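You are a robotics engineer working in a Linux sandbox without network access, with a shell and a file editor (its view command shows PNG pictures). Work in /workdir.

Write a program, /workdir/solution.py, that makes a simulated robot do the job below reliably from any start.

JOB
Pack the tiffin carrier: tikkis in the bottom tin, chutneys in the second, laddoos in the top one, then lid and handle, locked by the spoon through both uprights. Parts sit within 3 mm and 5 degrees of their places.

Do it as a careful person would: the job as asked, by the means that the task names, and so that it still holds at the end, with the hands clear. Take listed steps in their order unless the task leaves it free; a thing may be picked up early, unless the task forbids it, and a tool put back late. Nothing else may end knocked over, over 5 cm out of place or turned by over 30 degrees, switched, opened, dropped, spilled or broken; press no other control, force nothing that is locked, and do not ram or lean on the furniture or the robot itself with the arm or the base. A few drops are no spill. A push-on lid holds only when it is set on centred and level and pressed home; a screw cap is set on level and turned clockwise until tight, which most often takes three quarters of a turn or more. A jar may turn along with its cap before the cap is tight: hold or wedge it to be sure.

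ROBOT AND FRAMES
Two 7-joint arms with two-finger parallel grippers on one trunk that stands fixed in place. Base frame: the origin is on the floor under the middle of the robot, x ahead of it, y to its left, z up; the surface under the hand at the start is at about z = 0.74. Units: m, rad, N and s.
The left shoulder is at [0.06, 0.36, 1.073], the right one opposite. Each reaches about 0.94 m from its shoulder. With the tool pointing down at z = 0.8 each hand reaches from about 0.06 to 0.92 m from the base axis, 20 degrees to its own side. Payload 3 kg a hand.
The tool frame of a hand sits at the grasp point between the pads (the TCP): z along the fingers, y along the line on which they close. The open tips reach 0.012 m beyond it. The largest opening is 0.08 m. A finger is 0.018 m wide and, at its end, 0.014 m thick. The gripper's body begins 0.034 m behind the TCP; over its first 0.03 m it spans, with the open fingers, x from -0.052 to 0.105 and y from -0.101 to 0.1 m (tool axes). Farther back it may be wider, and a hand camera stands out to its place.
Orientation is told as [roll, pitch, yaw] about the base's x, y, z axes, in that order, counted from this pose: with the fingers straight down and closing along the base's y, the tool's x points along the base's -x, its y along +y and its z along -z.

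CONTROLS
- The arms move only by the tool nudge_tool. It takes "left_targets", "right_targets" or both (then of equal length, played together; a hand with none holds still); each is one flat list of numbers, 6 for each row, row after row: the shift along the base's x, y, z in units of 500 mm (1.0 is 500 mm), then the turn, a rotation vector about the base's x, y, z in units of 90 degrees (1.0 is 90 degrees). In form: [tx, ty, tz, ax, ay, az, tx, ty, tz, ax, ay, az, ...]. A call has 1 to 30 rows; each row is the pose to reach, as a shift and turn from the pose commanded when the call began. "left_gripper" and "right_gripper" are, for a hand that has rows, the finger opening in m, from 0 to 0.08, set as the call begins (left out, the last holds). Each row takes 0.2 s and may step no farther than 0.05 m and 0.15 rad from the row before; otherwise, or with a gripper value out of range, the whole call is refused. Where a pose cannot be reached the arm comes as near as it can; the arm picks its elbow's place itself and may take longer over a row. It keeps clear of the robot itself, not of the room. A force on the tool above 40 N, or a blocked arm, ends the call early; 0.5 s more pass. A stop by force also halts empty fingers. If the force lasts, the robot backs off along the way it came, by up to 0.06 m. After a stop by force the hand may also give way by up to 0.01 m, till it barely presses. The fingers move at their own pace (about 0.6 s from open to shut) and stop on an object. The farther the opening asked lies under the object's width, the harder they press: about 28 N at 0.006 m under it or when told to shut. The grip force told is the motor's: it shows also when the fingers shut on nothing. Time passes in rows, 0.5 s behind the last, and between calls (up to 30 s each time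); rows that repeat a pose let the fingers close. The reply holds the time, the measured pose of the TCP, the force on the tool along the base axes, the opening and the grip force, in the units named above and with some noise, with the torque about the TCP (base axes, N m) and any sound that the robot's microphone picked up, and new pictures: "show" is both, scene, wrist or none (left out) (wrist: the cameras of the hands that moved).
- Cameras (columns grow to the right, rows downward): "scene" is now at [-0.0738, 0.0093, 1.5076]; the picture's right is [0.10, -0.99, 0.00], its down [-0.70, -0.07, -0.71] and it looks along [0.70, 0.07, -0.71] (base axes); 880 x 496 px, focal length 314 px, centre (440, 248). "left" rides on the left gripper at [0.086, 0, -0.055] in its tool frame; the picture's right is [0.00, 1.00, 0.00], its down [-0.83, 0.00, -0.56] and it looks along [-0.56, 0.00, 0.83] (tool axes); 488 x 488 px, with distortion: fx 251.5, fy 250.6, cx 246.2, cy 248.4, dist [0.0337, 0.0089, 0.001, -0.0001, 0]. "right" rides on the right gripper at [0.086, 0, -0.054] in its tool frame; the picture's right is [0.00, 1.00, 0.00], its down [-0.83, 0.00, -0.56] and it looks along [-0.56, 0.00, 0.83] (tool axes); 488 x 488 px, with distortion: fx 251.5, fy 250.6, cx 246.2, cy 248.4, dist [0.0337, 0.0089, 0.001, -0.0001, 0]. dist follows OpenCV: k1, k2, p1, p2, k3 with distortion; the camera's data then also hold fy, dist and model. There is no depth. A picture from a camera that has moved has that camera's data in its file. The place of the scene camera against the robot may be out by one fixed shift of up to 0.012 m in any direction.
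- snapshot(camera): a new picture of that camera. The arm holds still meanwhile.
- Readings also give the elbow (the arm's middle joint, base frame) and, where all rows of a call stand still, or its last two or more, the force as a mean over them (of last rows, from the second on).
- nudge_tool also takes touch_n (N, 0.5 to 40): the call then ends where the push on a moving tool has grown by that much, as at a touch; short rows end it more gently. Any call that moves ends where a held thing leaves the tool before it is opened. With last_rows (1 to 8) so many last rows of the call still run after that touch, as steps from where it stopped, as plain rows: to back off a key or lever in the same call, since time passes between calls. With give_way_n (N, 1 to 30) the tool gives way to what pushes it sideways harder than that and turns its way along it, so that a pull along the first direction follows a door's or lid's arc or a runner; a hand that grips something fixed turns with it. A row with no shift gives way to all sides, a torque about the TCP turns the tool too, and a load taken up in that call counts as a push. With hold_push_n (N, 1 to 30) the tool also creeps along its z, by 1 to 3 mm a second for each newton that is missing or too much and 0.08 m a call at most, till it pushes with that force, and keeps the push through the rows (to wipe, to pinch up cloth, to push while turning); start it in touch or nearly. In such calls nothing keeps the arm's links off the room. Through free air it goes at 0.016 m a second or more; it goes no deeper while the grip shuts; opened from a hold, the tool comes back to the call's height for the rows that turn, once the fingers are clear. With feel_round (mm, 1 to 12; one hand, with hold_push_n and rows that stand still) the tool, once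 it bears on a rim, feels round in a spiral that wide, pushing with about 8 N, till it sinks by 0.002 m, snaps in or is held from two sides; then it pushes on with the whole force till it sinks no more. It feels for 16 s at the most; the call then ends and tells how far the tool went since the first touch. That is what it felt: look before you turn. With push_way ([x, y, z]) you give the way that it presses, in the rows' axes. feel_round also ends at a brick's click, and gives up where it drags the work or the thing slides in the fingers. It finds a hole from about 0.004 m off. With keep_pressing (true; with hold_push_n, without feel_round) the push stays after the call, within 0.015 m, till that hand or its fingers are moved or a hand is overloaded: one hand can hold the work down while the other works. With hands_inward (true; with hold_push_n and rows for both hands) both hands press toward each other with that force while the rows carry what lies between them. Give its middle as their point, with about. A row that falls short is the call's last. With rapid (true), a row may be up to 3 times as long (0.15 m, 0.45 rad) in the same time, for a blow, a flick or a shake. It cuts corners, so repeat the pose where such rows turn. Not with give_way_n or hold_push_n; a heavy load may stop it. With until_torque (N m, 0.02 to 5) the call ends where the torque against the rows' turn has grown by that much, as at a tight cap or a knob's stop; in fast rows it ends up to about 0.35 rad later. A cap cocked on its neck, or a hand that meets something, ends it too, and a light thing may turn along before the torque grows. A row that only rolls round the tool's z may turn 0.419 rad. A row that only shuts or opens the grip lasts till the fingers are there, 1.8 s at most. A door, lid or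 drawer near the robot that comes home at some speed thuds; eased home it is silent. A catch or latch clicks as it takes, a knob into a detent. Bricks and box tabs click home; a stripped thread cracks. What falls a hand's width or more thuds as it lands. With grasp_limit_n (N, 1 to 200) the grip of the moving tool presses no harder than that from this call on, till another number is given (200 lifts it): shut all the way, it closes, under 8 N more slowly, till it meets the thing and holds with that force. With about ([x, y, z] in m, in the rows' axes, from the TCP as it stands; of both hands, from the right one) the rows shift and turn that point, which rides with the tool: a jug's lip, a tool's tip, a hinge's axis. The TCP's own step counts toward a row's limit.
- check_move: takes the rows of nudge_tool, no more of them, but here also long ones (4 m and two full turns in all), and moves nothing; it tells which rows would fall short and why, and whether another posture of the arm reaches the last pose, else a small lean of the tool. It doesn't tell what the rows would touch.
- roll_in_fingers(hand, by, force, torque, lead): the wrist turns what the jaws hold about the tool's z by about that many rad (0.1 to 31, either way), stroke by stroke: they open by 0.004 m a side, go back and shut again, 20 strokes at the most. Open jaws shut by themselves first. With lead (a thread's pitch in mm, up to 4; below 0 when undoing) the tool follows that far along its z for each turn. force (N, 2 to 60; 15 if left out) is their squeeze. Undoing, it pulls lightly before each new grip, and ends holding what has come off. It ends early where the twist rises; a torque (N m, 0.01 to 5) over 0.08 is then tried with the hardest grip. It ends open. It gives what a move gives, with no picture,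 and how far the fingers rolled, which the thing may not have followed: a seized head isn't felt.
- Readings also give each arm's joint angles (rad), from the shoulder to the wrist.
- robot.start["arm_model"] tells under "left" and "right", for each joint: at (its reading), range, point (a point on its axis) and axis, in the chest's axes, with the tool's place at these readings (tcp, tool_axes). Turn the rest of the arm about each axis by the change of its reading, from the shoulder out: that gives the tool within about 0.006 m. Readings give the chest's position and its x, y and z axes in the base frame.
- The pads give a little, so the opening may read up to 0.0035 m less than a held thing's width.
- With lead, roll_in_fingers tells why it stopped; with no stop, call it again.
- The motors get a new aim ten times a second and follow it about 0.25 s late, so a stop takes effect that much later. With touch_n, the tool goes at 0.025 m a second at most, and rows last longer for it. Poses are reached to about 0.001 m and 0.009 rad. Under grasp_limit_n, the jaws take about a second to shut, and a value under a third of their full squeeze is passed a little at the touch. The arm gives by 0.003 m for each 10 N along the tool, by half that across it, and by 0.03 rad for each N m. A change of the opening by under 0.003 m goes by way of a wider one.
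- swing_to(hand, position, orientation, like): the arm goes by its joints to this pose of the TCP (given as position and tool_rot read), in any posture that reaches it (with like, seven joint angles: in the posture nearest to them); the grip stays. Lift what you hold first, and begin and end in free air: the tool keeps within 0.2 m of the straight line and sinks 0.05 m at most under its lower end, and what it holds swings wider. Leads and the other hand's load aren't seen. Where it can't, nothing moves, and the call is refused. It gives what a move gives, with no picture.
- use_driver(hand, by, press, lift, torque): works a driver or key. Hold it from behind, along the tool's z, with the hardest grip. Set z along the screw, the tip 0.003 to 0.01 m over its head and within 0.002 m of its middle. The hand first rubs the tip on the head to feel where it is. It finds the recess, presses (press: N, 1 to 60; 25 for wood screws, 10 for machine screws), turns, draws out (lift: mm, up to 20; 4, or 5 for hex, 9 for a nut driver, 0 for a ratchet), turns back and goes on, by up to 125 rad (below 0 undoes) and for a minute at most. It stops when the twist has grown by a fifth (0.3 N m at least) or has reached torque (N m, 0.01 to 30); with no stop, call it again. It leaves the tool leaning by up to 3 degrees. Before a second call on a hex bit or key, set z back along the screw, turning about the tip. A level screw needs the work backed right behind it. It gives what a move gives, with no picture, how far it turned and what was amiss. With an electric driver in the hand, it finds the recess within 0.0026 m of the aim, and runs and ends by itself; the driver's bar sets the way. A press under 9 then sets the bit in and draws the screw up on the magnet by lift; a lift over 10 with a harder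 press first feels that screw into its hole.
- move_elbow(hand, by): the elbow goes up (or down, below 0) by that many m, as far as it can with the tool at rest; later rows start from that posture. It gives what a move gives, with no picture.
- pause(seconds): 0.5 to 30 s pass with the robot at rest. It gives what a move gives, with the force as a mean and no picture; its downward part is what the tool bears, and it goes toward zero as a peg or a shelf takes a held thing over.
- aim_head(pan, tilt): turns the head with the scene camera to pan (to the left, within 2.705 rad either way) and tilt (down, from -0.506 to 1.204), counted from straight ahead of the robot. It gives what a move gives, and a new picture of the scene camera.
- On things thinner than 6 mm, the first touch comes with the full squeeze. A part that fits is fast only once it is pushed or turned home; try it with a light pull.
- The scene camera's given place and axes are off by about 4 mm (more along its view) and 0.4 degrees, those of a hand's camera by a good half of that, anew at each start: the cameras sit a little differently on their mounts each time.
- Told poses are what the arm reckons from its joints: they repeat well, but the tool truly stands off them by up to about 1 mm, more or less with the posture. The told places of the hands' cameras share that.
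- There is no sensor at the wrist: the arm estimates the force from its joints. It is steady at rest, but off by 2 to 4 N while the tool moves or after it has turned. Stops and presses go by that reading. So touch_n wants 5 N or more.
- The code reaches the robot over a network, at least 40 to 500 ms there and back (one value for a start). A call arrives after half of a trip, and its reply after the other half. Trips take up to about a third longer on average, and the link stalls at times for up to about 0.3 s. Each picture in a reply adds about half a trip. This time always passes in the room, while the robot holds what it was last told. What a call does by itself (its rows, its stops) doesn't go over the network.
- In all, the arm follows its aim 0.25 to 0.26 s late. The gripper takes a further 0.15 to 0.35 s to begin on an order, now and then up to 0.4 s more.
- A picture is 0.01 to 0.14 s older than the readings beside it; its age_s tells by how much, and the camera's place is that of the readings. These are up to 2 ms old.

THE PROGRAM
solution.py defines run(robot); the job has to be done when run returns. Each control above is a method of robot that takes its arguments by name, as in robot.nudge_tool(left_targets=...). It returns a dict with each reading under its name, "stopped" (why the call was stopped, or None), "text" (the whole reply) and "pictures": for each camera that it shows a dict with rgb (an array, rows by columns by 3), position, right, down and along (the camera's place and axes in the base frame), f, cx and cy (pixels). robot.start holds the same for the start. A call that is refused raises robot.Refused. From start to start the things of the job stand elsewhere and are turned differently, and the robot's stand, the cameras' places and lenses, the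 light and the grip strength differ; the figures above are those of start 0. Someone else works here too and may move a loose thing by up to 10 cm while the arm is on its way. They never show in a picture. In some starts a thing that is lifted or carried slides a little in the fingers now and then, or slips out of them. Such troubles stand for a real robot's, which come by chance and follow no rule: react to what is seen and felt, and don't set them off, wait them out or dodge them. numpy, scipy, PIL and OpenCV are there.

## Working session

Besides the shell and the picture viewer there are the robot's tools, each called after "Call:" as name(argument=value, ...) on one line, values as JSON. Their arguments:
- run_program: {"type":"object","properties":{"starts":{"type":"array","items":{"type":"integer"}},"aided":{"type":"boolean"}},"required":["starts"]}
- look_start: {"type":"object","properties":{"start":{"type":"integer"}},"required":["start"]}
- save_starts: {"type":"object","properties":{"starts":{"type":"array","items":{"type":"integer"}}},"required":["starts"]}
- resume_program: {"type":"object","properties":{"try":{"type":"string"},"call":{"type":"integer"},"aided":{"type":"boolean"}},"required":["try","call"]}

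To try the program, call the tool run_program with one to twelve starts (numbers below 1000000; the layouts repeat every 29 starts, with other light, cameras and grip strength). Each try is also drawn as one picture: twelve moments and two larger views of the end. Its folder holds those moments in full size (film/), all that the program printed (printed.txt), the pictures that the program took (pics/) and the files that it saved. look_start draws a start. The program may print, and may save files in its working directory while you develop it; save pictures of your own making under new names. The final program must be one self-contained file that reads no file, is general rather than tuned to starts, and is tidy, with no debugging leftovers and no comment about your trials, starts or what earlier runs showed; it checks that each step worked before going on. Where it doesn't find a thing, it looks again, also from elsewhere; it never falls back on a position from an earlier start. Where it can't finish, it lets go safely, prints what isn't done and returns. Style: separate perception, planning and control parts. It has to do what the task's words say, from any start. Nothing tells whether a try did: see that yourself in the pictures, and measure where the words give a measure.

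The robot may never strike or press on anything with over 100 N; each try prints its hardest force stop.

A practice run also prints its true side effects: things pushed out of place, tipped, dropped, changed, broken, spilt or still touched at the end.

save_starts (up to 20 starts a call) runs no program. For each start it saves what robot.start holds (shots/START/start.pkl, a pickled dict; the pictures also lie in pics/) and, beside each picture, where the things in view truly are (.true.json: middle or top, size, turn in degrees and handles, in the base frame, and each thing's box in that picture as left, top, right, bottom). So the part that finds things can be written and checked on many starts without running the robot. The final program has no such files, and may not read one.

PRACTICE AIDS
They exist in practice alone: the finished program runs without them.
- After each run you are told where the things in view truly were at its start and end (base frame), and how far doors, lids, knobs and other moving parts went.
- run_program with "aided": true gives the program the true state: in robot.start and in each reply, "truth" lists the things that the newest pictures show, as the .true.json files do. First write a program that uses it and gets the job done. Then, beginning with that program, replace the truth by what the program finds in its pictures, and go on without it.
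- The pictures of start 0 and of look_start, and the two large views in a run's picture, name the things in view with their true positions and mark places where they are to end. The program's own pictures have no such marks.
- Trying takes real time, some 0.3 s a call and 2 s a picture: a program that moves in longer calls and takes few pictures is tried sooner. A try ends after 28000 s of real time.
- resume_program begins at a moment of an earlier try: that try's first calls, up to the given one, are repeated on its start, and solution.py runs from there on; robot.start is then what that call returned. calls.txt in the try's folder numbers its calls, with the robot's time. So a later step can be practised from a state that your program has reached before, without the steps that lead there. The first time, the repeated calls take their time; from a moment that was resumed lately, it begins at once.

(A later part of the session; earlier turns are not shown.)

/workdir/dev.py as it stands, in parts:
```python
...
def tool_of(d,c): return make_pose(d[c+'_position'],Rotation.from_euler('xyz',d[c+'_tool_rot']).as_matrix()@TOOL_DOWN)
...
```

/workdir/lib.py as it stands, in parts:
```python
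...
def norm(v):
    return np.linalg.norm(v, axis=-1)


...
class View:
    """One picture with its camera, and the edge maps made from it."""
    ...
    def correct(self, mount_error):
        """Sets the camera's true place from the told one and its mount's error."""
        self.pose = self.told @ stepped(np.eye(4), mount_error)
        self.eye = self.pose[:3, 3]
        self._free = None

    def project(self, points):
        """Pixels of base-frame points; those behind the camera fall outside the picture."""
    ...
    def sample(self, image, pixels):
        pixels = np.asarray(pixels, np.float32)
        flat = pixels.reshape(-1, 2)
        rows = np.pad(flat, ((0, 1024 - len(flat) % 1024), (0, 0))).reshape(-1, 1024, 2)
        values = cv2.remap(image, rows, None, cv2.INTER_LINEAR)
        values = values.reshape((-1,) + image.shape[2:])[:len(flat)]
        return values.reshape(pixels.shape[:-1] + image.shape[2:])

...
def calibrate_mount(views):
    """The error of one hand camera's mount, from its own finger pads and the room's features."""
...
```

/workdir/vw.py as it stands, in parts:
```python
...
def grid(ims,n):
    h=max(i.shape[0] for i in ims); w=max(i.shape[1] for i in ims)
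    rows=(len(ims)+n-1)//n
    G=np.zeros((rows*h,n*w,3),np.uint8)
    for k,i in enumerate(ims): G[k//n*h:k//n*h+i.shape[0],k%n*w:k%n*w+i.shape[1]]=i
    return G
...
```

```bash
cd /workdir && ls && cat src/00_head.py && cat src/60_control.py && cat build.sh rec.py dev.py
```

```text
build.sh
cal.py
card1.pkl
delta1.pkl
dev.py
explib.py
fing.py
geo.py
lib.py
m2.py
m3.py
m4.py
pics
rec.py
runs
shots
solution.py
src
start0
t_survey.py
tab.py
v
vw.py
"""Packs a three-tin tiffin carrier with two arms.

The file has four parts: perception (pictures to poses), planning (poses to
reachable, collision-free hand poses), control (hand poses to robot calls) and
the job itself, which runs the steps in order and checks each of them.
Poses are 4x4 matrices in the base frame; units are m, rad and N.
"""
import itertools

import cv2
import numpy as np
from scipy.optimize import least_squares
from scipy.spatial import cKDTree
from scipy.spatial.transform import Rotation

# ============================================================================
# Geometry
# ============================================================================

X, Y, Z = np.eye(3)
DEG = np.pi / 180
TOOL_DOWN = np.diag([-1.0, 1.0, -1.0])


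def norm(v):
    return np.linalg.norm(v, axis=-1)


def unit(v):
    v = np.asarray(v, float)
    return v / np.maximum(norm(v), 1e-12)[..., None]


def turn(vector):
    """Rotation matrix of a rotation vector."""
    return Rotation.from_rotvec(vector).as_matrix()


def turn_vector(matrix):
    return Rotation.from_matrix(matrix).as_rotvec()


def turn_onto(a, b):
    """The smallest rotation that takes direction a to direction b."""
    axis = np.cross(a, b)
    if norm(axis) < 1e-9:
        return np.eye(3) if a @ b > 0 else turn(np.pi * unit(np.cross(a, X + 0.1 * Y)))
    return turn(unit(axis) * np.arctan2(norm(axis), a @ b))


def heading(angle):
    return np.stack([np.cos(angle), np.sin(angle), np.zeros_like(angle)], -1)


def bearing(v):
    return np.arctan2(v[1], v[0])


def wrap(angle, period=2 * np.pi):
    return (angle + period / 2) % period - period / 2


def make_pose(position=(0, 0, 0), rotation=None):
    pose = np.eye(4)
    pose[:3, 3] = position
    if rotation is not None:
        pose[:3, :3] = rotation
    return pose


def level_pose(position, yaw=0.0):
    return make_pose(position, turn(yaw * Z))


def inverse(pose):
    return make_pose(-pose[:3, :3].T @ pose[:3, 3], pose[:3, :3].T)


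def apply(pose, points):
    return np.asarray(points, float) @ pose[:3, :3].T + pose[:3, 3]


def shifted(pose, shift):
    return make_pose(pose[:3, 3] + shift, pose[:3, :3])


def stepped(pose, step):
    """The pose shifted by step[:3] and turned about its own origin by step[3:]."""
    return make_pose(pose[:3, 3] + step[:3], turn(step[3:]) @ pose[:3, :3])


def step_between(a, b):
    return np.r_[b[:3, 3] - a[:3, 3], turn_vector(b[:3, :3] @ a[:3, :3].T)]


def tilt_of(pose):
    return np.arccos(np.clip(pose[2, 2], -1, 1))


def flat_distance(a, b):
    return norm(a[:2, 3] - b[:2, 3])


# ============================================================================
# Control
# ============================================================================

class Trouble(Exception):
    """A step did not go as planned; the job looks again and tries anew."""


def blend(a, b, share):
    return stepped(a, share * step_between(a, b))


def timed_rows(path, stride, count=0):
    """Poses along a path, one per row, that speed up and slow down gently."""
    steps = np.array([step_between(a, b) for a, b in zip(path, path[1:])])
    lengths = np.maximum(norm(steps[:, :3]) / stride, norm(steps[:, 3:]) / 0.135) + 1e-9
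    marks = np.r_[0, np.cumsum(lengths)]
    count = max(count, int(np.ceil(marks[-1] + min(2, 2 * marks[-1]))))
    rows = np.arange(count)
    speeds = np.minimum(3, np.minimum(rows + 1, count - rows))
    places = np.interp(np.cumsum(speeds) / speeds.sum() * marks[-1], marks, np.arange(len(path)))
    legs = np.minimum(places.astype(int), len(path) - 2)
    return [blend(path[leg], path[leg + 1], place - leg) for leg, place in zip(legs, places)]


class Rig:
    """The robot, its latest readings and its two arms."""

    def __init__(self, robot):
        self.robot, self.readings = robot, dict(robot.start)
        self.left, self.right = self.arms = [Arm(self, side) for side in ("left", "right")]

    def call(self, control, **arguments):
        try:
            reply = getattr(self.robot, control)(**arguments)
        except self.robot.Refused as refusal:
            raise Trouble(f"{control} was refused: {refusal}") from refusal
        self.readings.update(reply)
        return reply

    def other(self, arm):
        return self.right if arm is self.left else self.left

    def play(self, paths, stride=0.04, **options):
        """Moves arms through their paths together. Gives why that stopped early, or None."""
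        paths = {arm: [arm.pose, *path] for arm, path in paths.items()}
        count = max(len(timed_rows(path, stride)) for path in paths.values())
        rows = {arm: [path[0], *timed_rows(path, stride, count)] for arm, path in paths.items()}
        for part in np.array_split(np.arange(1, count + 1), -(-count // 22)):
            targets = {}
            for arm, poses in rows.items():
                steps = np.array([step_between(poses[part[0] - 1], poses[k]) for k in part])
                targets[arm.side + "_targets"] = (
                    steps / np.repeat([0.5, np.pi / 2], 3)).ravel().tolist()
            stopped = self.call("nudge_tool", **targets, **options)["stopped"]
            if stopped:
                return stopped
        return None


class Arm:
    """One arm with its gripper and camera."""

    def __init__(self, rig, side):
        self.rig, self.side = rig, side
        self.mount_error = np.zeros(6)

    def reading(self, name):
        return np.array(self.rig.readings[f"{self.side}_{name}"], float)

    @property
    def pose(self):
        attitude = Rotation.from_euler("xyz", self.reading("tool_rot")).as_matrix()
        return make_pose(self.reading("position"), attitude @ TOOL_DOWN)

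    @property
    def opening(self):
        return float(self.reading("width"))

    def look(self):
        picture = self.rig.call("snapshot", camera=self.side)["pictures"][self.side]
        view = View(picture, self.pose, self.opening)
        view.correct(self.mount_error)
        return view

#!/bin/sh
cd /workdir; cat src/*.py > lib.py; python3 -c "import lib" && if [ -n "$1" ]; then cat lib.py "$@" > solution.py; fi


# ---- development recorder
import pickle as _pickle
_run = run
class _Rec:
    def __init__(s, robot):
        s._r = robot; s.Refused = robot.Refused; s.start = robot.start; s.log = [("start", {}, s._strip(robot.start))]
    def _strip(s, rep):
        rep = dict(rep)
        rep["pictures"] = {c: {k: v for k, v in p.items() if k != "rgb"} for c, p in (rep.get("pictures") or {}).items()}
        return rep
    def __getattr__(s, name):
        f = getattr(s._r, name)
        def g(**kw):
            try:
                rep = f(**kw)
            except s._r.Refused as e:
                s.log.append((name, kw, {"refused": str(e)})); raise
            s.log.append((name, kw, s._strip(rep))); return rep
        return g
def run(robot):
    import builtins
    r = _Rec(robot)
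    globals()["print"] = lambda *a, **k: builtins.print(f"[{len(r.log)-1}]", *a, **k)
    try:
        _run(r)
    finally:
        _pickle.dump(r.log, open("log.pkl", "wb"))
        builtins.print(" " * 2200)
from lib import *
import lib, json, glob, pickle, os, time
from vw import grid
np.set_printoptions(precision=4,suppress=True,linewidth=160)
def pic(path):
    j=json.load(open(path[:-4]+'.json')); j['rgb']=cv2.imread(path)[...,::-1]; return j
def startd(s): return pickle.load(open(f'shots/{s}/start.pkl','rb'))
def tool_of(d,c): return make_pose(d[c+'_position'],Rotation.from_euler('xyz',d[c+'_tool_rot']).as_matrix()@TOOL_DOWN)
def oldview(name,opening=0.0799,cal=True):
    if not name.endswith('.png'):
        r,n=name.split('/'); name=glob.glob(f'runs/{r}_*/pics/{n}*.png')[0]
    side=name[:-4].split('_')[-1]; d=startd(1)
    mount=inverse(tool_of(d,side))@View(d['pictures'][side]).told
    v=View(pic(name),None,opening); v.tool=v.told@inverse(mount); v.side=side
    if cal: v.correct(pickle.load(open('delta1.pkl','rb'))[side])
    return v
def draw(v,edges_list,s=2,box=None,pad=15):
    im=cv2.resize(v.rgb[...,::-1],None,fx=s,fy=s,interpolation=cv2.INTER_CUBIC); allp=[]
    for k,e in enumerate(edges_list):
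        if len(e)==0: continue
        uv=v.project(e[:,:3]); allp.append(uv)
        for u in uv: cv2.circle(im,tuple(np.round(((u+0.5)*s-0.5)*4).astype(int)),3,[(0,0,255),(0,255,0),(255,0,255),(255,255,0),(0,255,255)][k%5],-1,cv2.LINE_AA,2)
    if box=='auto' and allp:
        p=np.vstack(allp); lo=np.clip(p.min(0)-pad,0,v.size-10); hi=np.clip(p.max(0)+pad,10,v.size); box=[*lo,*hi]
    if box is not None and box!='auto':
        b=(np.array(box)*s).astype(int); im=im[b[1]:b[3],b[0]:b[2]]
    return np.ascontiguousarray(im)
```

```bash
cd /workdir && cat src/20_camera.py && cat t_survey.py vw.py
```

```text
# ============================================================================
# Perception: cameras
# ============================================================================

HAND_SILHOUETTE = [  # boxes in the tool frame: x, y beyond the finger's face, z
    ((-0.010, 0.010), (-0.001, 0.016), (-0.007, 0.013)),
    ((-0.011, 0.011), (0.006, 0.023), (-0.020, -0.005)),
    ((-0.012, 0.012), (0.004, 0.028), (-0.036, -0.018)),
]


class View:
    """One picture with its camera, and the edge maps made from it."""

    def __init__(self, picture, tool=None, opening=0.08):
        self.rgb = np.ascontiguousarray(picture["rgb"], dtype=np.uint8)
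        self.size = np.array(self.rgb.shape[1::-1])
        axes = np.array([picture["right"], picture["down"], picture["along"]], float).T
        self.told = make_pose(picture["position"], Rotation.from_matrix(axes).as_matrix())
        self.focal = np.array([picture["f"], picture.get("fy", picture["f"])], float)
        self.centre = np.array([picture["cx"], picture["cy"]], float)
        self.dist = np.array(picture.get("dist", np.zeros(5)), float)
        self.tool, self.opening = tool, opening
        self.blockers = []
        self.correct(np.zeros(6))
        red, green, blue = np.moveaxis(self.rgb.astype(np.float32), 2, 0)
        opponent = np.dstack([(red + green + blue) / 3, 0.6 * (red - blue),
                              0.7 * (green - (red + blue) / 2)])
        smooth = cv2.GaussianBlur(opponent, (0, 0), 0.6)
        self.gx = cv2.Scharr(smooth, cv2.CV_32F, 1, 0) / 32
        self.gy = cv2.Scharr(smooth, cv2.CV_32F, 0, 1) / 32
        self.noise = max(0.5, float(np.percentile(norm(self.gx), 40)))
        self._edge_maps = {}

    def correct(self, mount_error):
        """Sets the camera's true place from the told one and its mount's error."""
        self.pose = self.told @ stepped(np.eye(4), mount_error)
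        self.eye = self.pose[:3, 3]
        self._free = None

    def project(self, points):
        """Pixels of base-frame points; those behind the camera fall outside the picture."""
        local = (points - self.eye) @ self.pose[:3, :3]
        depth = np.maximum(local[..., 2], 1e-4)
        x, y = np.clip(local[..., 0] / depth, -4, 4), np.clip(local[..., 1] / depth, -4, 4)
        k1, k2, p1, p2, k3 = self.dist
        r2 = x * x + y * y
        gain = 1 + r2 * (k1 + r2 * (k2 + r2 * k3))
        bent = np.stack([x * gain + 2 * p1 * x * y + p2 * (r2 + 2 * x * x),
                         y * gain + p1 * (r2 + 2 * y * y) + 2 * p2 * x * y], -1)
        return bent * self.focal + self.centre

    def camera_rays(self, pixels):
        bent = (np.asarray(pixels, float).reshape(-1, 1, 2) - self.centre) / self.focal
        flat = cv2.undistortPoints(bent, np.eye(3), self.dist).reshape(-1, 2)
        return unit(np.c_[flat, np.ones(len(flat))])

    def rays(self, pixels):
        return self.camera_rays(pixels) @ self.pose[:3, :3].T

    def on_level(self, pixels, z):
        """Where the pixels' rays meet the level plane at height z."""
        rays = self.rays(pixels)
        return self.eye + rays * ((z - self.eye[2]) / np.minimum(rays[:, 2], -1e-3))[:, None]

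    def sample(self, image, pixels):
        pixels = np.asarray(pixels, np.float32)
        flat = pixels.reshape(-1, 2)
        rows = np.pad(flat, ((0, 1024 - len(flat) % 1024), (0, 0))).reshape(-1, 1024, 2)
        values = cv2.remap(image, rows, None, cv2.INTER_LINEAR)
        values = values.reshape((-1,) + image.shape[2:])[:len(flat)]
        return values.reshape(pixels.shape[:-1] + image.shape[2:])

    @property
    def free(self):
        """Mask of the pixels that the camera's own hand does not cover."""
        if self._free is None:
            self._free = np.zeros(self.rgb.shape[:2], np.uint8)
            self._free[3:-3, 3:-3] = 255
            if self.tool is not None:
                boxes = [(xs, side * (np.array(ys) + self.opening / 2), zs)
                         for xs, ys, zs in HAND_SILHOUETTE for side in (-1, 1)]
                boxes.append(((-0.02, 0.023), (-0.06, 0.06), (-0.05, -0.0325)))
                for box in boxes:
                    corners = self.project(apply(self.tool, list(itertools.product(*box))))
                    cv2.fillConvexPoly(self._free, cv2.convexHull(corners.astype(np.int32)), 0)
        return self._free

    def shows(self, points, blockers=()):
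        """Which points lie in the picture, hidden by neither a hand nor a blocker."""
        seen = self.sample(self.free, self.project(points)) > 250
        for blocker in [*self.blockers, *blockers]:
            seen &= ~blocker.hides(self.eye, points)
        return seen

    def thin_edges(self):
        """Per pixel: the strength (0 to 1) of an edge through it, and its normal's angle."""
        if "thin" not in self._edge_maps:
            xx, yy, xy = (cv2.GaussianBlur((a * b).sum(2), (0, 0), 0.5) for a, b in
                          ((self.gx, self.gx), (self.gy, self.gy), (self.gx, self.gy)))
            angle = 0.5 * np.arctan2(2 * xy, xx - yy)
            size = np.sqrt((self.gx ** 2 + self.gy ** 2).sum(2))
            pixels = np.dstack(np.meshgrid(*map(np.arange, self.size)))
            across = np.dstack([np.cos(angle), np.sin(angle)])
            crest = ((size >= self.sample(size, pixels + across))
                     & (size >= self.sample(size, pixels - across)) & (self.free > 0))
            strength = np.clip((size - 2.5 * self.noise) / 5.0, 0, 1) * crest
            self._edge_maps["thin"] = strength.astype(np.float32), angle
        return self._edge_maps["thin"]

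    def edge_field(self, blur):
        """Edge directions as doubled-angle vectors, spread by blur pixels."""
        if blur not in self._edge_maps:
            strength, angle = self.thin_edges()
            field = np.dstack([strength * np.cos(2 * angle), strength * np.sin(2 * angle)])
            field = cv2.GaussianBlur(field, (0, 0), blur) * (2.5 * blur)
            self._edge_maps[blur] = field / np.maximum(1, norm(field) ** 0.5)[..., None]
        return self._edge_maps[blur]

    def normals(self, points, tangents):
        """Pixels of edge points, and the edge's normals in the picture."""
        pixels = self.project(points)
        along = unit(self.project(points + 1e-4 * tangents) - pixels)
        return pixels, np.stack([along[..., 1], -along[..., 0]], -1)

    def find_edges(self, pixels, normals, signs, reach):
        """Searches along the normals. Gives each edge's offset and a weight, 0 if none."""
        offsets = np.arange(-reach - 0.5, reach + 0.51, 0.5)
        spots = pixels[:, None] + offsets[:, None] * normals[:, None]
        along = np.stack([-normals[:, 1], normals[:, 0]], -1)[:, None]
        gx, gy = ((self.sample(g, spots + along) + self.sample(g, spots - along)) / 2
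                  for g in (self.gx, self.gy))
        nx, ny = normals.T[:, :, None, None]
        across = gx * nx + gy * ny
        size = norm(across)
        before, here, after = size[:, :-2], size[:, 1:-1], size[:, 2:]
        fits = (size > 1.8 * norm(gy * nx - gx * ny)) & (across[..., 0] * signs[:, None] >= 0)
        crest = (here >= before) & (here > after) & fits[:, 1:-1]
        merit = np.sqrt(np.clip(here - 2 * self.noise, 0, 25)) * crest
        best = np.argmax(merit * np.exp(-0.7 * (offsets[1:-1] / reach) ** 2), 1)
        before, here, after, crest = (a[np.arange(len(best)), best]
                                      for a in (before, here, after, crest))
        fine = 0.25 * (before - after) / np.minimum(before - 2 * here + after, -1e-6)
        weight = np.clip((here - 2 * self.noise) / 3.0, 0, 1) * crest
        return offsets[1:-1][best] + np.clip(fine, -0.5, 0.5), weight


# ============================================================================
# Perception: fitting edge models
# ============================================================================
# A set of edges is an array with a row per point: position, tangent and sign.
# With sign 1 the picture is brighter to the left of the tangent, with -1 to
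# its right; 0 leaves it open.

def line_edges(a, b, spacing=0.002, sign=0):
    a, b = np.array(a, float), np.array(b, float)
    count = max(1, round(norm(b - a) / spacing))
    points = a + np.outer((np.arange(count) + 0.5) / count, b - a)
    return np.c_[points, np.tile(unit(b - a), (count, 1)), np.full(count, sign)]


def chain_edges(corners, spacing=0.002, sign=0):
    return np.vstack([line_edges(a, b, spacing, sign) for a, b in zip(corners, corners[1:])])


def ring_edges(radius, z, count=120, sign=0):
    angles = np.arange(count) * 2 * np.pi / count
    return np.c_[radius * heading(angles) + z * Z, heading(angles + np.pi / 2),
                 np.full(count, sign)]


def moved_edges(pose, edges):
    return np.c_[apply(pose, edges[:, :3]), edges[:, 3:6] @ pose[:3, :3].T, edges[:, 6]]


def visible_edges(model, pose, view, blockers=()):
    """The model's edges that the view can show, in the base frame."""
    edges = moved_edges(pose, model(apply(inverse(pose), view.eye)))
    return edges[view.shows(edges[:, :3], blockers)]


def match_edges(view, edges, origin, reach):
    """Each edge point's offset in pixels, its weight, and its change per step of pose."""
    points = edges[:, :3]
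    pixels, normals = view.normals(points, edges[:, 3:6])
    offsets, weights = view.find_edges(pixels, normals, edges[:, 6], reach)
    moved = view.project(points + 1e-5 * np.eye(3)[:, None]) - pixels
    slopes = (moved * normals).sum(-1).T / 1e-5
    return offsets, weights, np.c_[slopes, np.cross(points - origin, slopes)]


def robust_step(offsets, weights, slopes, scale, away, stiffness):
    """The step that best explains the offsets, held back by a prior; also its information."""
    step = np.zeros(slopes.shape[1])
    for _ in range(6):
        trust = weights / (1 + ((offsets - slopes @ step) / scale) ** 2) ** 2
        information = slopes.T @ (slopes * trust[:, None]) + stiffness
        step = np.linalg.solve(information, slopes.T @ (trust * offsets) - stiffness @ away)
    return step, information


class Fit:
    """A fitted pose, the share of its visible edges that were found, and how many there were."""

    def __init__(self, pose, support=0.0, count=0, spread=np.ones(6)):
        self.pose, self.support, self.count, self.spread = pose, support, count, spread


def fit_edges(model, pose, views, spread, reaches=(5, 3, 2, 1.5), blockers=(), prior=None):
    """Refines a pose. The spread (3 shifts, 3 turns) is how far it may be from the prior."""
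    prior = pose if prior is None else prior
    stiffness = np.diag(1 / np.asarray(spread, float) ** 2)
    for reach in reaches:
        shown = [(view, visible_edges(model, pose, view, blockers)) for view in views]
        found = [match_edges(view, edges, pose[:3, 3], reach)
                 for view, edges in shown if len(edges)]
        if not found:
            return Fit(pose)
        offsets, weights, slopes = (np.concatenate(part) for part in zip(*found))
        step, information = robust_step(offsets, weights, slopes, 0.6 * reach,
                                        step_between(prior, pose), stiffness)
        pose = stepped(pose, step)
    support = np.mean(weights * np.exp(-0.5 * ((offsets - slopes @ step) / 0.8) ** 2))
    return Fit(pose, support, len(offsets), np.sqrt(np.diag(np.linalg.inv(information))))


def rank_poses(model, poses, views, blur=1.5, blockers=(), most=120):
    """Sorts poses, all near the first, by how well the model's edges lie on the pictures'."""
    poses = np.asarray(poses)
    scores = np.zeros(len(poses))
    for view in views:
        edges = model(apply(inverse(poses[0]), view.eye))
        for blocker in blockers:
            edges = edges[~blocker.hides(view.eye, apply(poses[0], edges[:, :3]))]
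        edges = edges[::max(1, len(edges) // most)]
        rotations = poses[:, :3, :3].transpose(0, 2, 1)
        pixels, normals = view.normals(edges[:, :3] @ rotations + poses[:, None, :3, 3],
                                       edges[:, 3:6] @ rotations)
        field = view.sample(view.edge_field(blur), pixels)
        nx, ny = normals[..., 0], normals[..., 1]
        scores += (field[..., 0] * (nx * nx - ny * ny) + field[..., 1] * 2 * nx * ny).sum(1)
    return poses[np.argsort(-scores)]


def pose_grid(pose, **spans):
    """The pose and a grid round it; spans are (half width, step) for x, y, z, rx, ry, rz."""
    ticks = []
    for name in ("x", "y", "z", "rx", "ry", "rz"):
        half, step = spans.get(name, (0, 1))
        ticks.append(np.arange(-round(half / step), round(half / step) + 1) * step)
    steps = np.vstack([np.zeros(6), list(itertools.product(*ticks))])
    moves = np.tile(np.eye(4), (len(steps), 1, 1))
    moves[:, :3, :3], moves[:, :3, 3] = turn(steps[:, 3:]), steps[:, :3]
    return pose @ moves


def distinct(poses, count, apart, lever=0.07):
    """The first few poses that differ from one another."""
    kept = []
    for pose in poses[:400]:
        if all(norm(pose[:3, 3] - k[:3, 3]) + lever * np.abs(pose[:3, :3] - k[:3, :3]).max()
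               > apart for k in kept):
            kept.append(pose)
        if len(kept) == count:
            break
    return kept


# ============================================================================
# Perception: calibrating a hand camera's mount
# ============================================================================

MOUNT_SPREAD = np.array([0.003, 0.003, 0.004, 0.004, 0.004, 0.004])


def pad_edges(opening):
    """Outline of the two black finger pads as the hand's camera sees it, in the tool frame."""
    edges = []
    for side in (-1, 1):
        for a, b in [((0.00875, 0.001, 0.0102), (0.00875, 0.008, 0.0102)),
                     ((0.00875, 0.0093, 0.009), (0.00875, 0.0093, -0.004)),
                     ((0.007, 0.00815, -0.005), (-0.004, 0.00815, -0.005)),
                     ((-0.00875, 0.007, -0.00495), (-0.00875, 0.001, -0.0047))]:
            ends = [(x, side * (y + opening / 2), z) for x, y, z in (a, b)]
            edges.append(line_edges(*ends, spacing=0.0007, sign=side))
    return np.vstack(edges)


def find_pads(view):
    """The pads' outline in a picture: its points, and the pixels and normals they appear at."""
    edges = moved_edges(view.tool, pad_edges(view.opening))
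    points, signs = edges[:, :3], edges[:, 6]
    shifts = pose_grid(view.pose, x=(0.009, 0.0007), y=(0.009, 0.0007),
                       z=(0.013, 0.0015))[:, :3, 3] - view.eye
    normals = view.normals(points, edges[:, 3:6])[1]
    grey = cv2.GaussianBlur(view.rgb.mean(2, dtype=np.float32), (0, 0), 1.0)
    pixels = view.project(points + shifts[:, None])
    light, dark = (view.sample(grey, pixels + k * signs[:, None] * normals) for k in (2, -2))
    shift = shifts[np.minimum(np.log((light + 10) / (dark + 10)), 0.6).sum(1).argmax()]
    for reach in (4, 2, 1.5):
        offsets, weights, slopes = match_edges(view, moved_edges(make_pose(shift), edges),
                                               view.eye, reach)
        pixels = view.project(points + shift) + offsets[:, None] * normals
        shift = shift + robust_step(offsets, weights, slopes[:, :3], reach,
                                    np.zeros(3), np.eye(3))[0]
    return points[weights > 0.5], pixels[weights > 0.5], normals[weights > 0.5]


def epipolar_errors(a, b, rays_a, rays_b):
    """How far, in pixels, matched rays of two views are from meeting."""
    rays_a, rays_b = rays_a @ a.pose[:3, :3].T, rays_b @ b.pose[:3, :3].T
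    plane_a, plane_b = np.cross(rays_a, b.eye - a.eye), np.cross(rays_b, b.eye - a.eye)
    return a.focal[0] * (plane_a * rays_b).sum(1) / np.hypot(norm(plane_a), norm(plane_b))


def match_features(views):
    """Pairs of views with the camera rays of the spots that both show."""
    sift = cv2.SIFT_create(nfeatures=900, contrastThreshold=0.015)
    described = []
    for view in views:
        spots, codes = sift.detectAndCompute(cv2.cvtColor(view.rgb, cv2.COLOR_RGB2GRAY),
                                             cv2.erode(view.free, np.ones((13, 13))))
        if len(spots) > 10:
            described.append((view, view.camera_rays([s.pt for s in spots] - np.array(0.25)), codes))
    pairs = []
    for (a, rays_a, codes_a), (b, rays_b, codes_b) in itertools.combinations(described, 2):
        matches = [(m.queryIdx, m.trainIdx) for m, n in
                   cv2.BFMatcher().knnMatch(codes_a, codes_b, k=2) if m.distance < 0.75 * n.distance]
        if len(matches) >= 8 and norm(a.eye - b.eye) > 0.03:
            first, second = np.array(matches).T
            good = np.abs(epipolar_errors(a, b, rays_a[first], rays_b[second])) < 3
            pairs.append((a, b, rays_a[first[good]], rays_b[second[good]]))
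    return pairs


def calibrate_mount(views):
    """The error of one hand camera's mount, from its own finger pads and the room's features."""
    pads = [(view, *find_pads(view)) for view in views[:4]]
    pairs = match_features(views)

    def errors(mount_error):
        for view in views:
            view.correct(mount_error)
        return np.concatenate(
            [((view.project(points) - pixels) * normals).sum(1) * 0.5
             for view, points, pixels, normals in pads]
            + [epipolar_errors(*pair) for pair in pairs]
            + [np.repeat(mount_error / MOUNT_SPREAD, 25) * 0.1])

    mount_error = least_squares(errors, np.zeros(6), loss="soft_l1", x_scale=1e-3).x
    mount_error = least_squares(errors, mount_error, loss="cauchy", f_scale=0.35, x_scale=1e-3).x
    errors(mount_error)
    return mount_error

def run(robot):
    rig=Rig(robot)
    for x,z,yl,yr in [(0.56,1.10,0.17,-0.32),(0.56,1.10,0.40,-0.10),(0.56,1.10,0.60,0.12),(0.68,1.02,0.50,0.0),(0.68,1.02,0.25,-0.22)]:
        print(rig.play({rig.left:[make_pose([x,yl,z],TOOL_DOWN)],rig.right:[make_pose([x,yr,z],TOOL_DOWN)]}),rig.left.pose[:3,3],rig.right.pose[:3,3])
        for a in rig.arms: a.look()
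import sys, cv2, numpy as np
def crop(path, box=None, s=2):
    im=cv2.imread(path)
    if box: im=im[box[1]:box[3],box[0]:box[2]]
    return cv2.resize(im,None,fx=s,fy=s,interpolation=cv2.INTER_CUBIC)
def grid(ims,n):
    h=max(i.shape[0] for i in ims); w=max(i.shape[1] for i in ims)
    rows=(len(ims)+n-1)//n
    G=np.zeros((rows*h,n*w,3),np.uint8)
    for k,i in enumerate(ims): G[k//n*h:k//n*h+i.shape[0],k%n*w:k%n*w+i.shape[1]]=i
    return G
if __name__=='__main__':
    out=sys.argv[1]; n=int(sys.argv[2]); s=float(sys.argv[3]); ims=[]
    for a in sys.argv[4:]:
        p=a.split(':'); im=crop(p[0],[int(x) for x in p[1].split(',')] if len(p)>1 else None,s)
        cv2.putText(im,p[0].split('/')[-1][:-4],(3,12),0,0.4,(0,255,255),1); ims.append(im)
    cv2.imwrite(out,grid(ims,n))
```

```bash
cd /workdir && ls runs/006_start10/pics | grep png | tr '\n' ' ' && python3 vw.py v/s10.png 4 0.85 $(ls runs/006_start10/pics/*left.png) $(ls runs/006_start10/pics/*right.png) && python3 -c "
import pickle
L=pickle.load(open('runs/006_start10/log.pkl','rb'))
print([l[0] for l in L]); print(L[0][2].keys()); print(L[2][2].keys()); print(L[2][2]['pictures']); print(L[0][2]['truth'][:3])"
```

```text
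000_left.png 000_right.png 000_scene.png 002_left.png 003_right.png 005_left.png 007_right.png 009_left.png 010_right.png 013_left.png 014_right.png 016_left.png 017_right.png ['start', 'nudge_tool', 'snapshot', 'snapshot', 'nudge_tool', 'snapshot', 'snapshot', 'nudge_tool', 'snapshot', 'snapshot', 'nudge_tool', 'snapshot', 'snapshot', 'nudge_tool', 'snapshot', 'snapshot']
dict_keys(['stopped', 'text', 'clock', 'left_position', 'left_tool_rot', 'left_force', 'left_wrist_torque', 'left_width', 'left_finger_force', 'left_joint angles', 'left_elbow', 'right_position', 'right_tool_rot', 'right_force', 'right_wrist_torque', 'right_width', 'right_finger_force', 'right_joint angles', 'right_elbow', 'chest position', 'chest axes', 'head pan, tilt', 'truth', 'pictures', 'arm_model'])
dict_keys(['stopped', 'text', 'taken', 'truth', 'pictures'])
{'left': {'position': array([0.4745, 0.1696, 1.1545]), 'right': array([3.e-04, 1.e+00, 7.e-04]), 'down': array([ 8.265e-01, -7.000e-04,  5.629e-01]), 'along': array([ 5.629e-01,  4.000e-04, -8.265e-01]), 'f': 251.5, 'cx': 246.2, 'cy': 248.4, 'fy': 250.6, 'dist': array([ 0.0337,  0.0089,  0.001 , -0.0001,  0.    ]), 'model': 'radial', 'age_s': 0.041}}
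[{'name': 'tiffin frame', 'centre': [0.734, 0.211, 0.824], 'size': [0.142, 0.142, 0.168], 'yaw': -85.0, 'tilt': 0, 'foot_top_z': [0.74, 0.908]}, {'name': 'tiffin tin', 'centre': [0.595, 0.387, 0.776], 'size': [0.132, 0.132, 0.048], 'yaw': 95.0, 'tilt': 0, 'foot_top_z': [0.752, 0.8]}, {'name': 'tiffin tin', 'centre': [0.568, 0.588, 0.776], 'size': [0.132, 0.132, 0.048], 'yaw': -140.0, 'tilt': 0, 'foot_top_z': [0.752, 0.8]}]
```

View /workdir/v/s10.png

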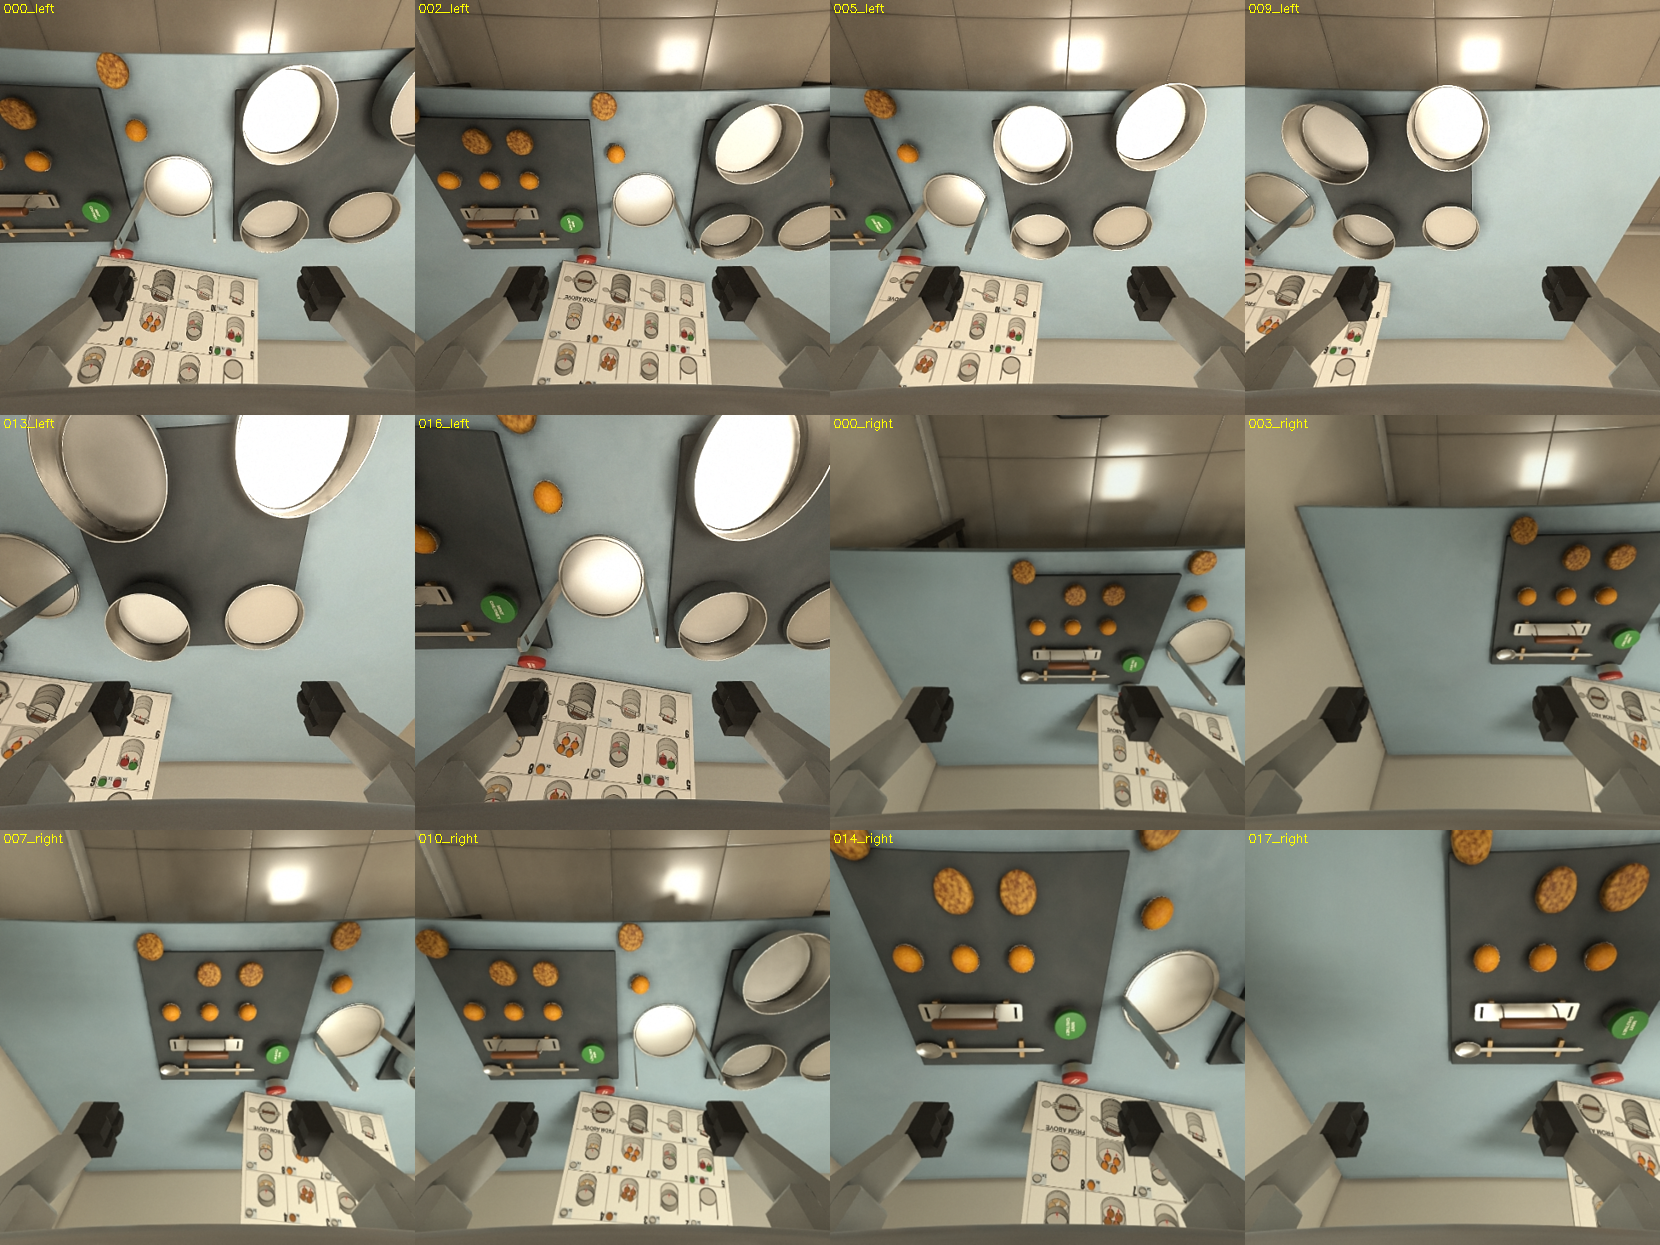

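```bash
cd /workdir && cat >> dev.py <<'EOF'

def rundir(r):
    if os.path.isdir(str(r)): return r
    n,s=str(r).split('/') if '/' in str(r) else (str(r),'*')
    return sorted(glob.glob(f'runs/{int(n):03d}_start{s}'))[0]
class Run:
    def __init__(s,r,cal=True,ncal=6):
        s.dir=rundir(r); s.log=pickle.load(open(s.dir+'/log.pkl','rb')); s.shots={}; rd={}
        files={c:sorted(glob.glob(f'{s.dir}/pics/*_{c}.png'),key=lambda p:int(os.path.basename(p).split('_')[0])) for c in('left','right','scene')}
        s.readings=[]
        for k,(name,kw,rep) in enumerate(s.log):
            rd={**rd,**rep}; s.readings.append(rd)
            for c,p in (rep.get('pictures') or {}).items():
                f=files[c].pop(0) if files[c] else None
                if c!='scene': s.shots[k,c]=(f,p,tool_of(rd,c),rd[c+'_width'])
        s.err={'left':np.zeros(6),'right':np.zeros(6)}
        if cal:
            f=s.dir+'/mount.pkl'
            if not os.path.exists(f): pickle.dump({c:calibrate_mount([s.view(*k) for k in s.shots if k[1]==c][:ncal]) for c in s.err},open(f,'wb'))
            s.err=pickle.load(open(f,'rb'))
    def view(s,k,c=None):
        c=c or [b for a,b in s.shots if a==k][0]
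        f,p,tool,w=s.shots[k,c]; v=View({**p,'rgb':cv2.imread(f)[...,::-1]},tool,w); v.side=c; v.k=k; v.file=f; v.correct(s.err[c]); return v
    def views(s,last=10**9): return [s.view(*k) for k in s.shots if k[0]<=last]
    def truth(s,last=10**9):
        out=[]
        for name,kw,rep in s.log[:last+1]:
            for t in rep.get('truth') or []:
                if not any(o['name']==t['name'] and norm(np.array(o['centre'])-t['centre'])<0.012 for o in out): out.append(t)
        return out
SURVEYS=[0,2,5,10,11,13,17,18,21,25]
def ortho(v,z,x=(0.45,1.05),y=(-0.55,0.8),res=0.002,img=None):
    gx,gy=np.meshgrid(np.arange(x[1],x[0],-res),np.arange(y[1],y[0],-res),indexing='ij')
    P=np.dstack([gx,gy,np.full(gx.shape,z)]); px=v.project(P)
    return v.sample(v.rgb if img is None else img,px), v.sample(v.free,px)>250
EOF
cat > t1.py <<'EOF'
from dev import *
import warnings; warnings.simplefilter('ignore')
ims=[]
for s in SURVEYS:
    t=time.time(); R=Run(f'6/{s}'); print(s,R.err['left']*1e3,R.err['right']*1e3,round(time.time()-t,1))
    st=[]
    for v in R.views():
        im,ok=ortho(v,0.752); im=im.astype(np.float32); im[~ok]=np.nan; st.append(im)
    ims.append(np.nan_to_num(np.nanmedian(st,0)).astype(np.uint8)[...,::-1])
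cv2.imwrite('v/ortho.png',grid(ims,2))
EOF
python3 t1.py
```

```text
0 [-0.5329  2.2013 -1.1153 -1.6454 -2.3395  2.4367] [ 0.6512  2.0503  3.9387 -2.2242  2.8102 -2.502 ] 9.5
2 [ 0.1497  2.2203 -1.9241 -2.4845  0.4048 -2.508 ] [ 0.6451 -0.2411 -1.5551 -5.795  -4.0331  0.8692] 8.2
5 [-0.9473 -0.7779  4.8558 -1.8036  0.7867 -0.4462] [ 1.306  -2.0108  1.9249 -3.2797  0.2504  0.1542] 8.8
10 [-3.3881  2.371   0.4166 -4.5042 -0.5938  0.4219] [ 2.9961  0.5888  1.0217 -2.1321 -1.6813  2.4175] 9.7
11 [-0.9302  2.5603  1.6324 -2.6148  1.619  -4.0582] [-1.6575 -0.5607  4.6472 -5.9355 -0.0074 -0.2088] 9.5
13 [-0.9933  1.2277 -0.2404 -9.0188  2.0573 -0.8869] [-0.4842  0.6761 -5.7483  0.5026  5.0159 -1.6602] 9.7
17 [ 1.6455  0.3294  0.5077  0.2673 -2.9186 -2.0089] [ 0.1383 -0.0647 -2.8319 -0.3581  2.5704  2.9856] 7.7
18 [ 1.5924 -1.2952  1.2398 -0.0305  3.1514  2.2816] [ 1.7472  0.8375  5.4268 -4.8382 -3.2856  0.7669] 10.0
21 [-2.0577  0.1274 -1.524  -4.1417 -0.2926  3.116 ] [ 1.1445 -0.0721  0.1136  0.228  -0.6459  2.4428] 8.5
25 [-1.5534 -0.5801  2.2263 -0.6106  1.1665 -5.7083] [ 0.9408  0.4719 -5.6224 -1.2366  2.7453 -1.3363] 8.1
```

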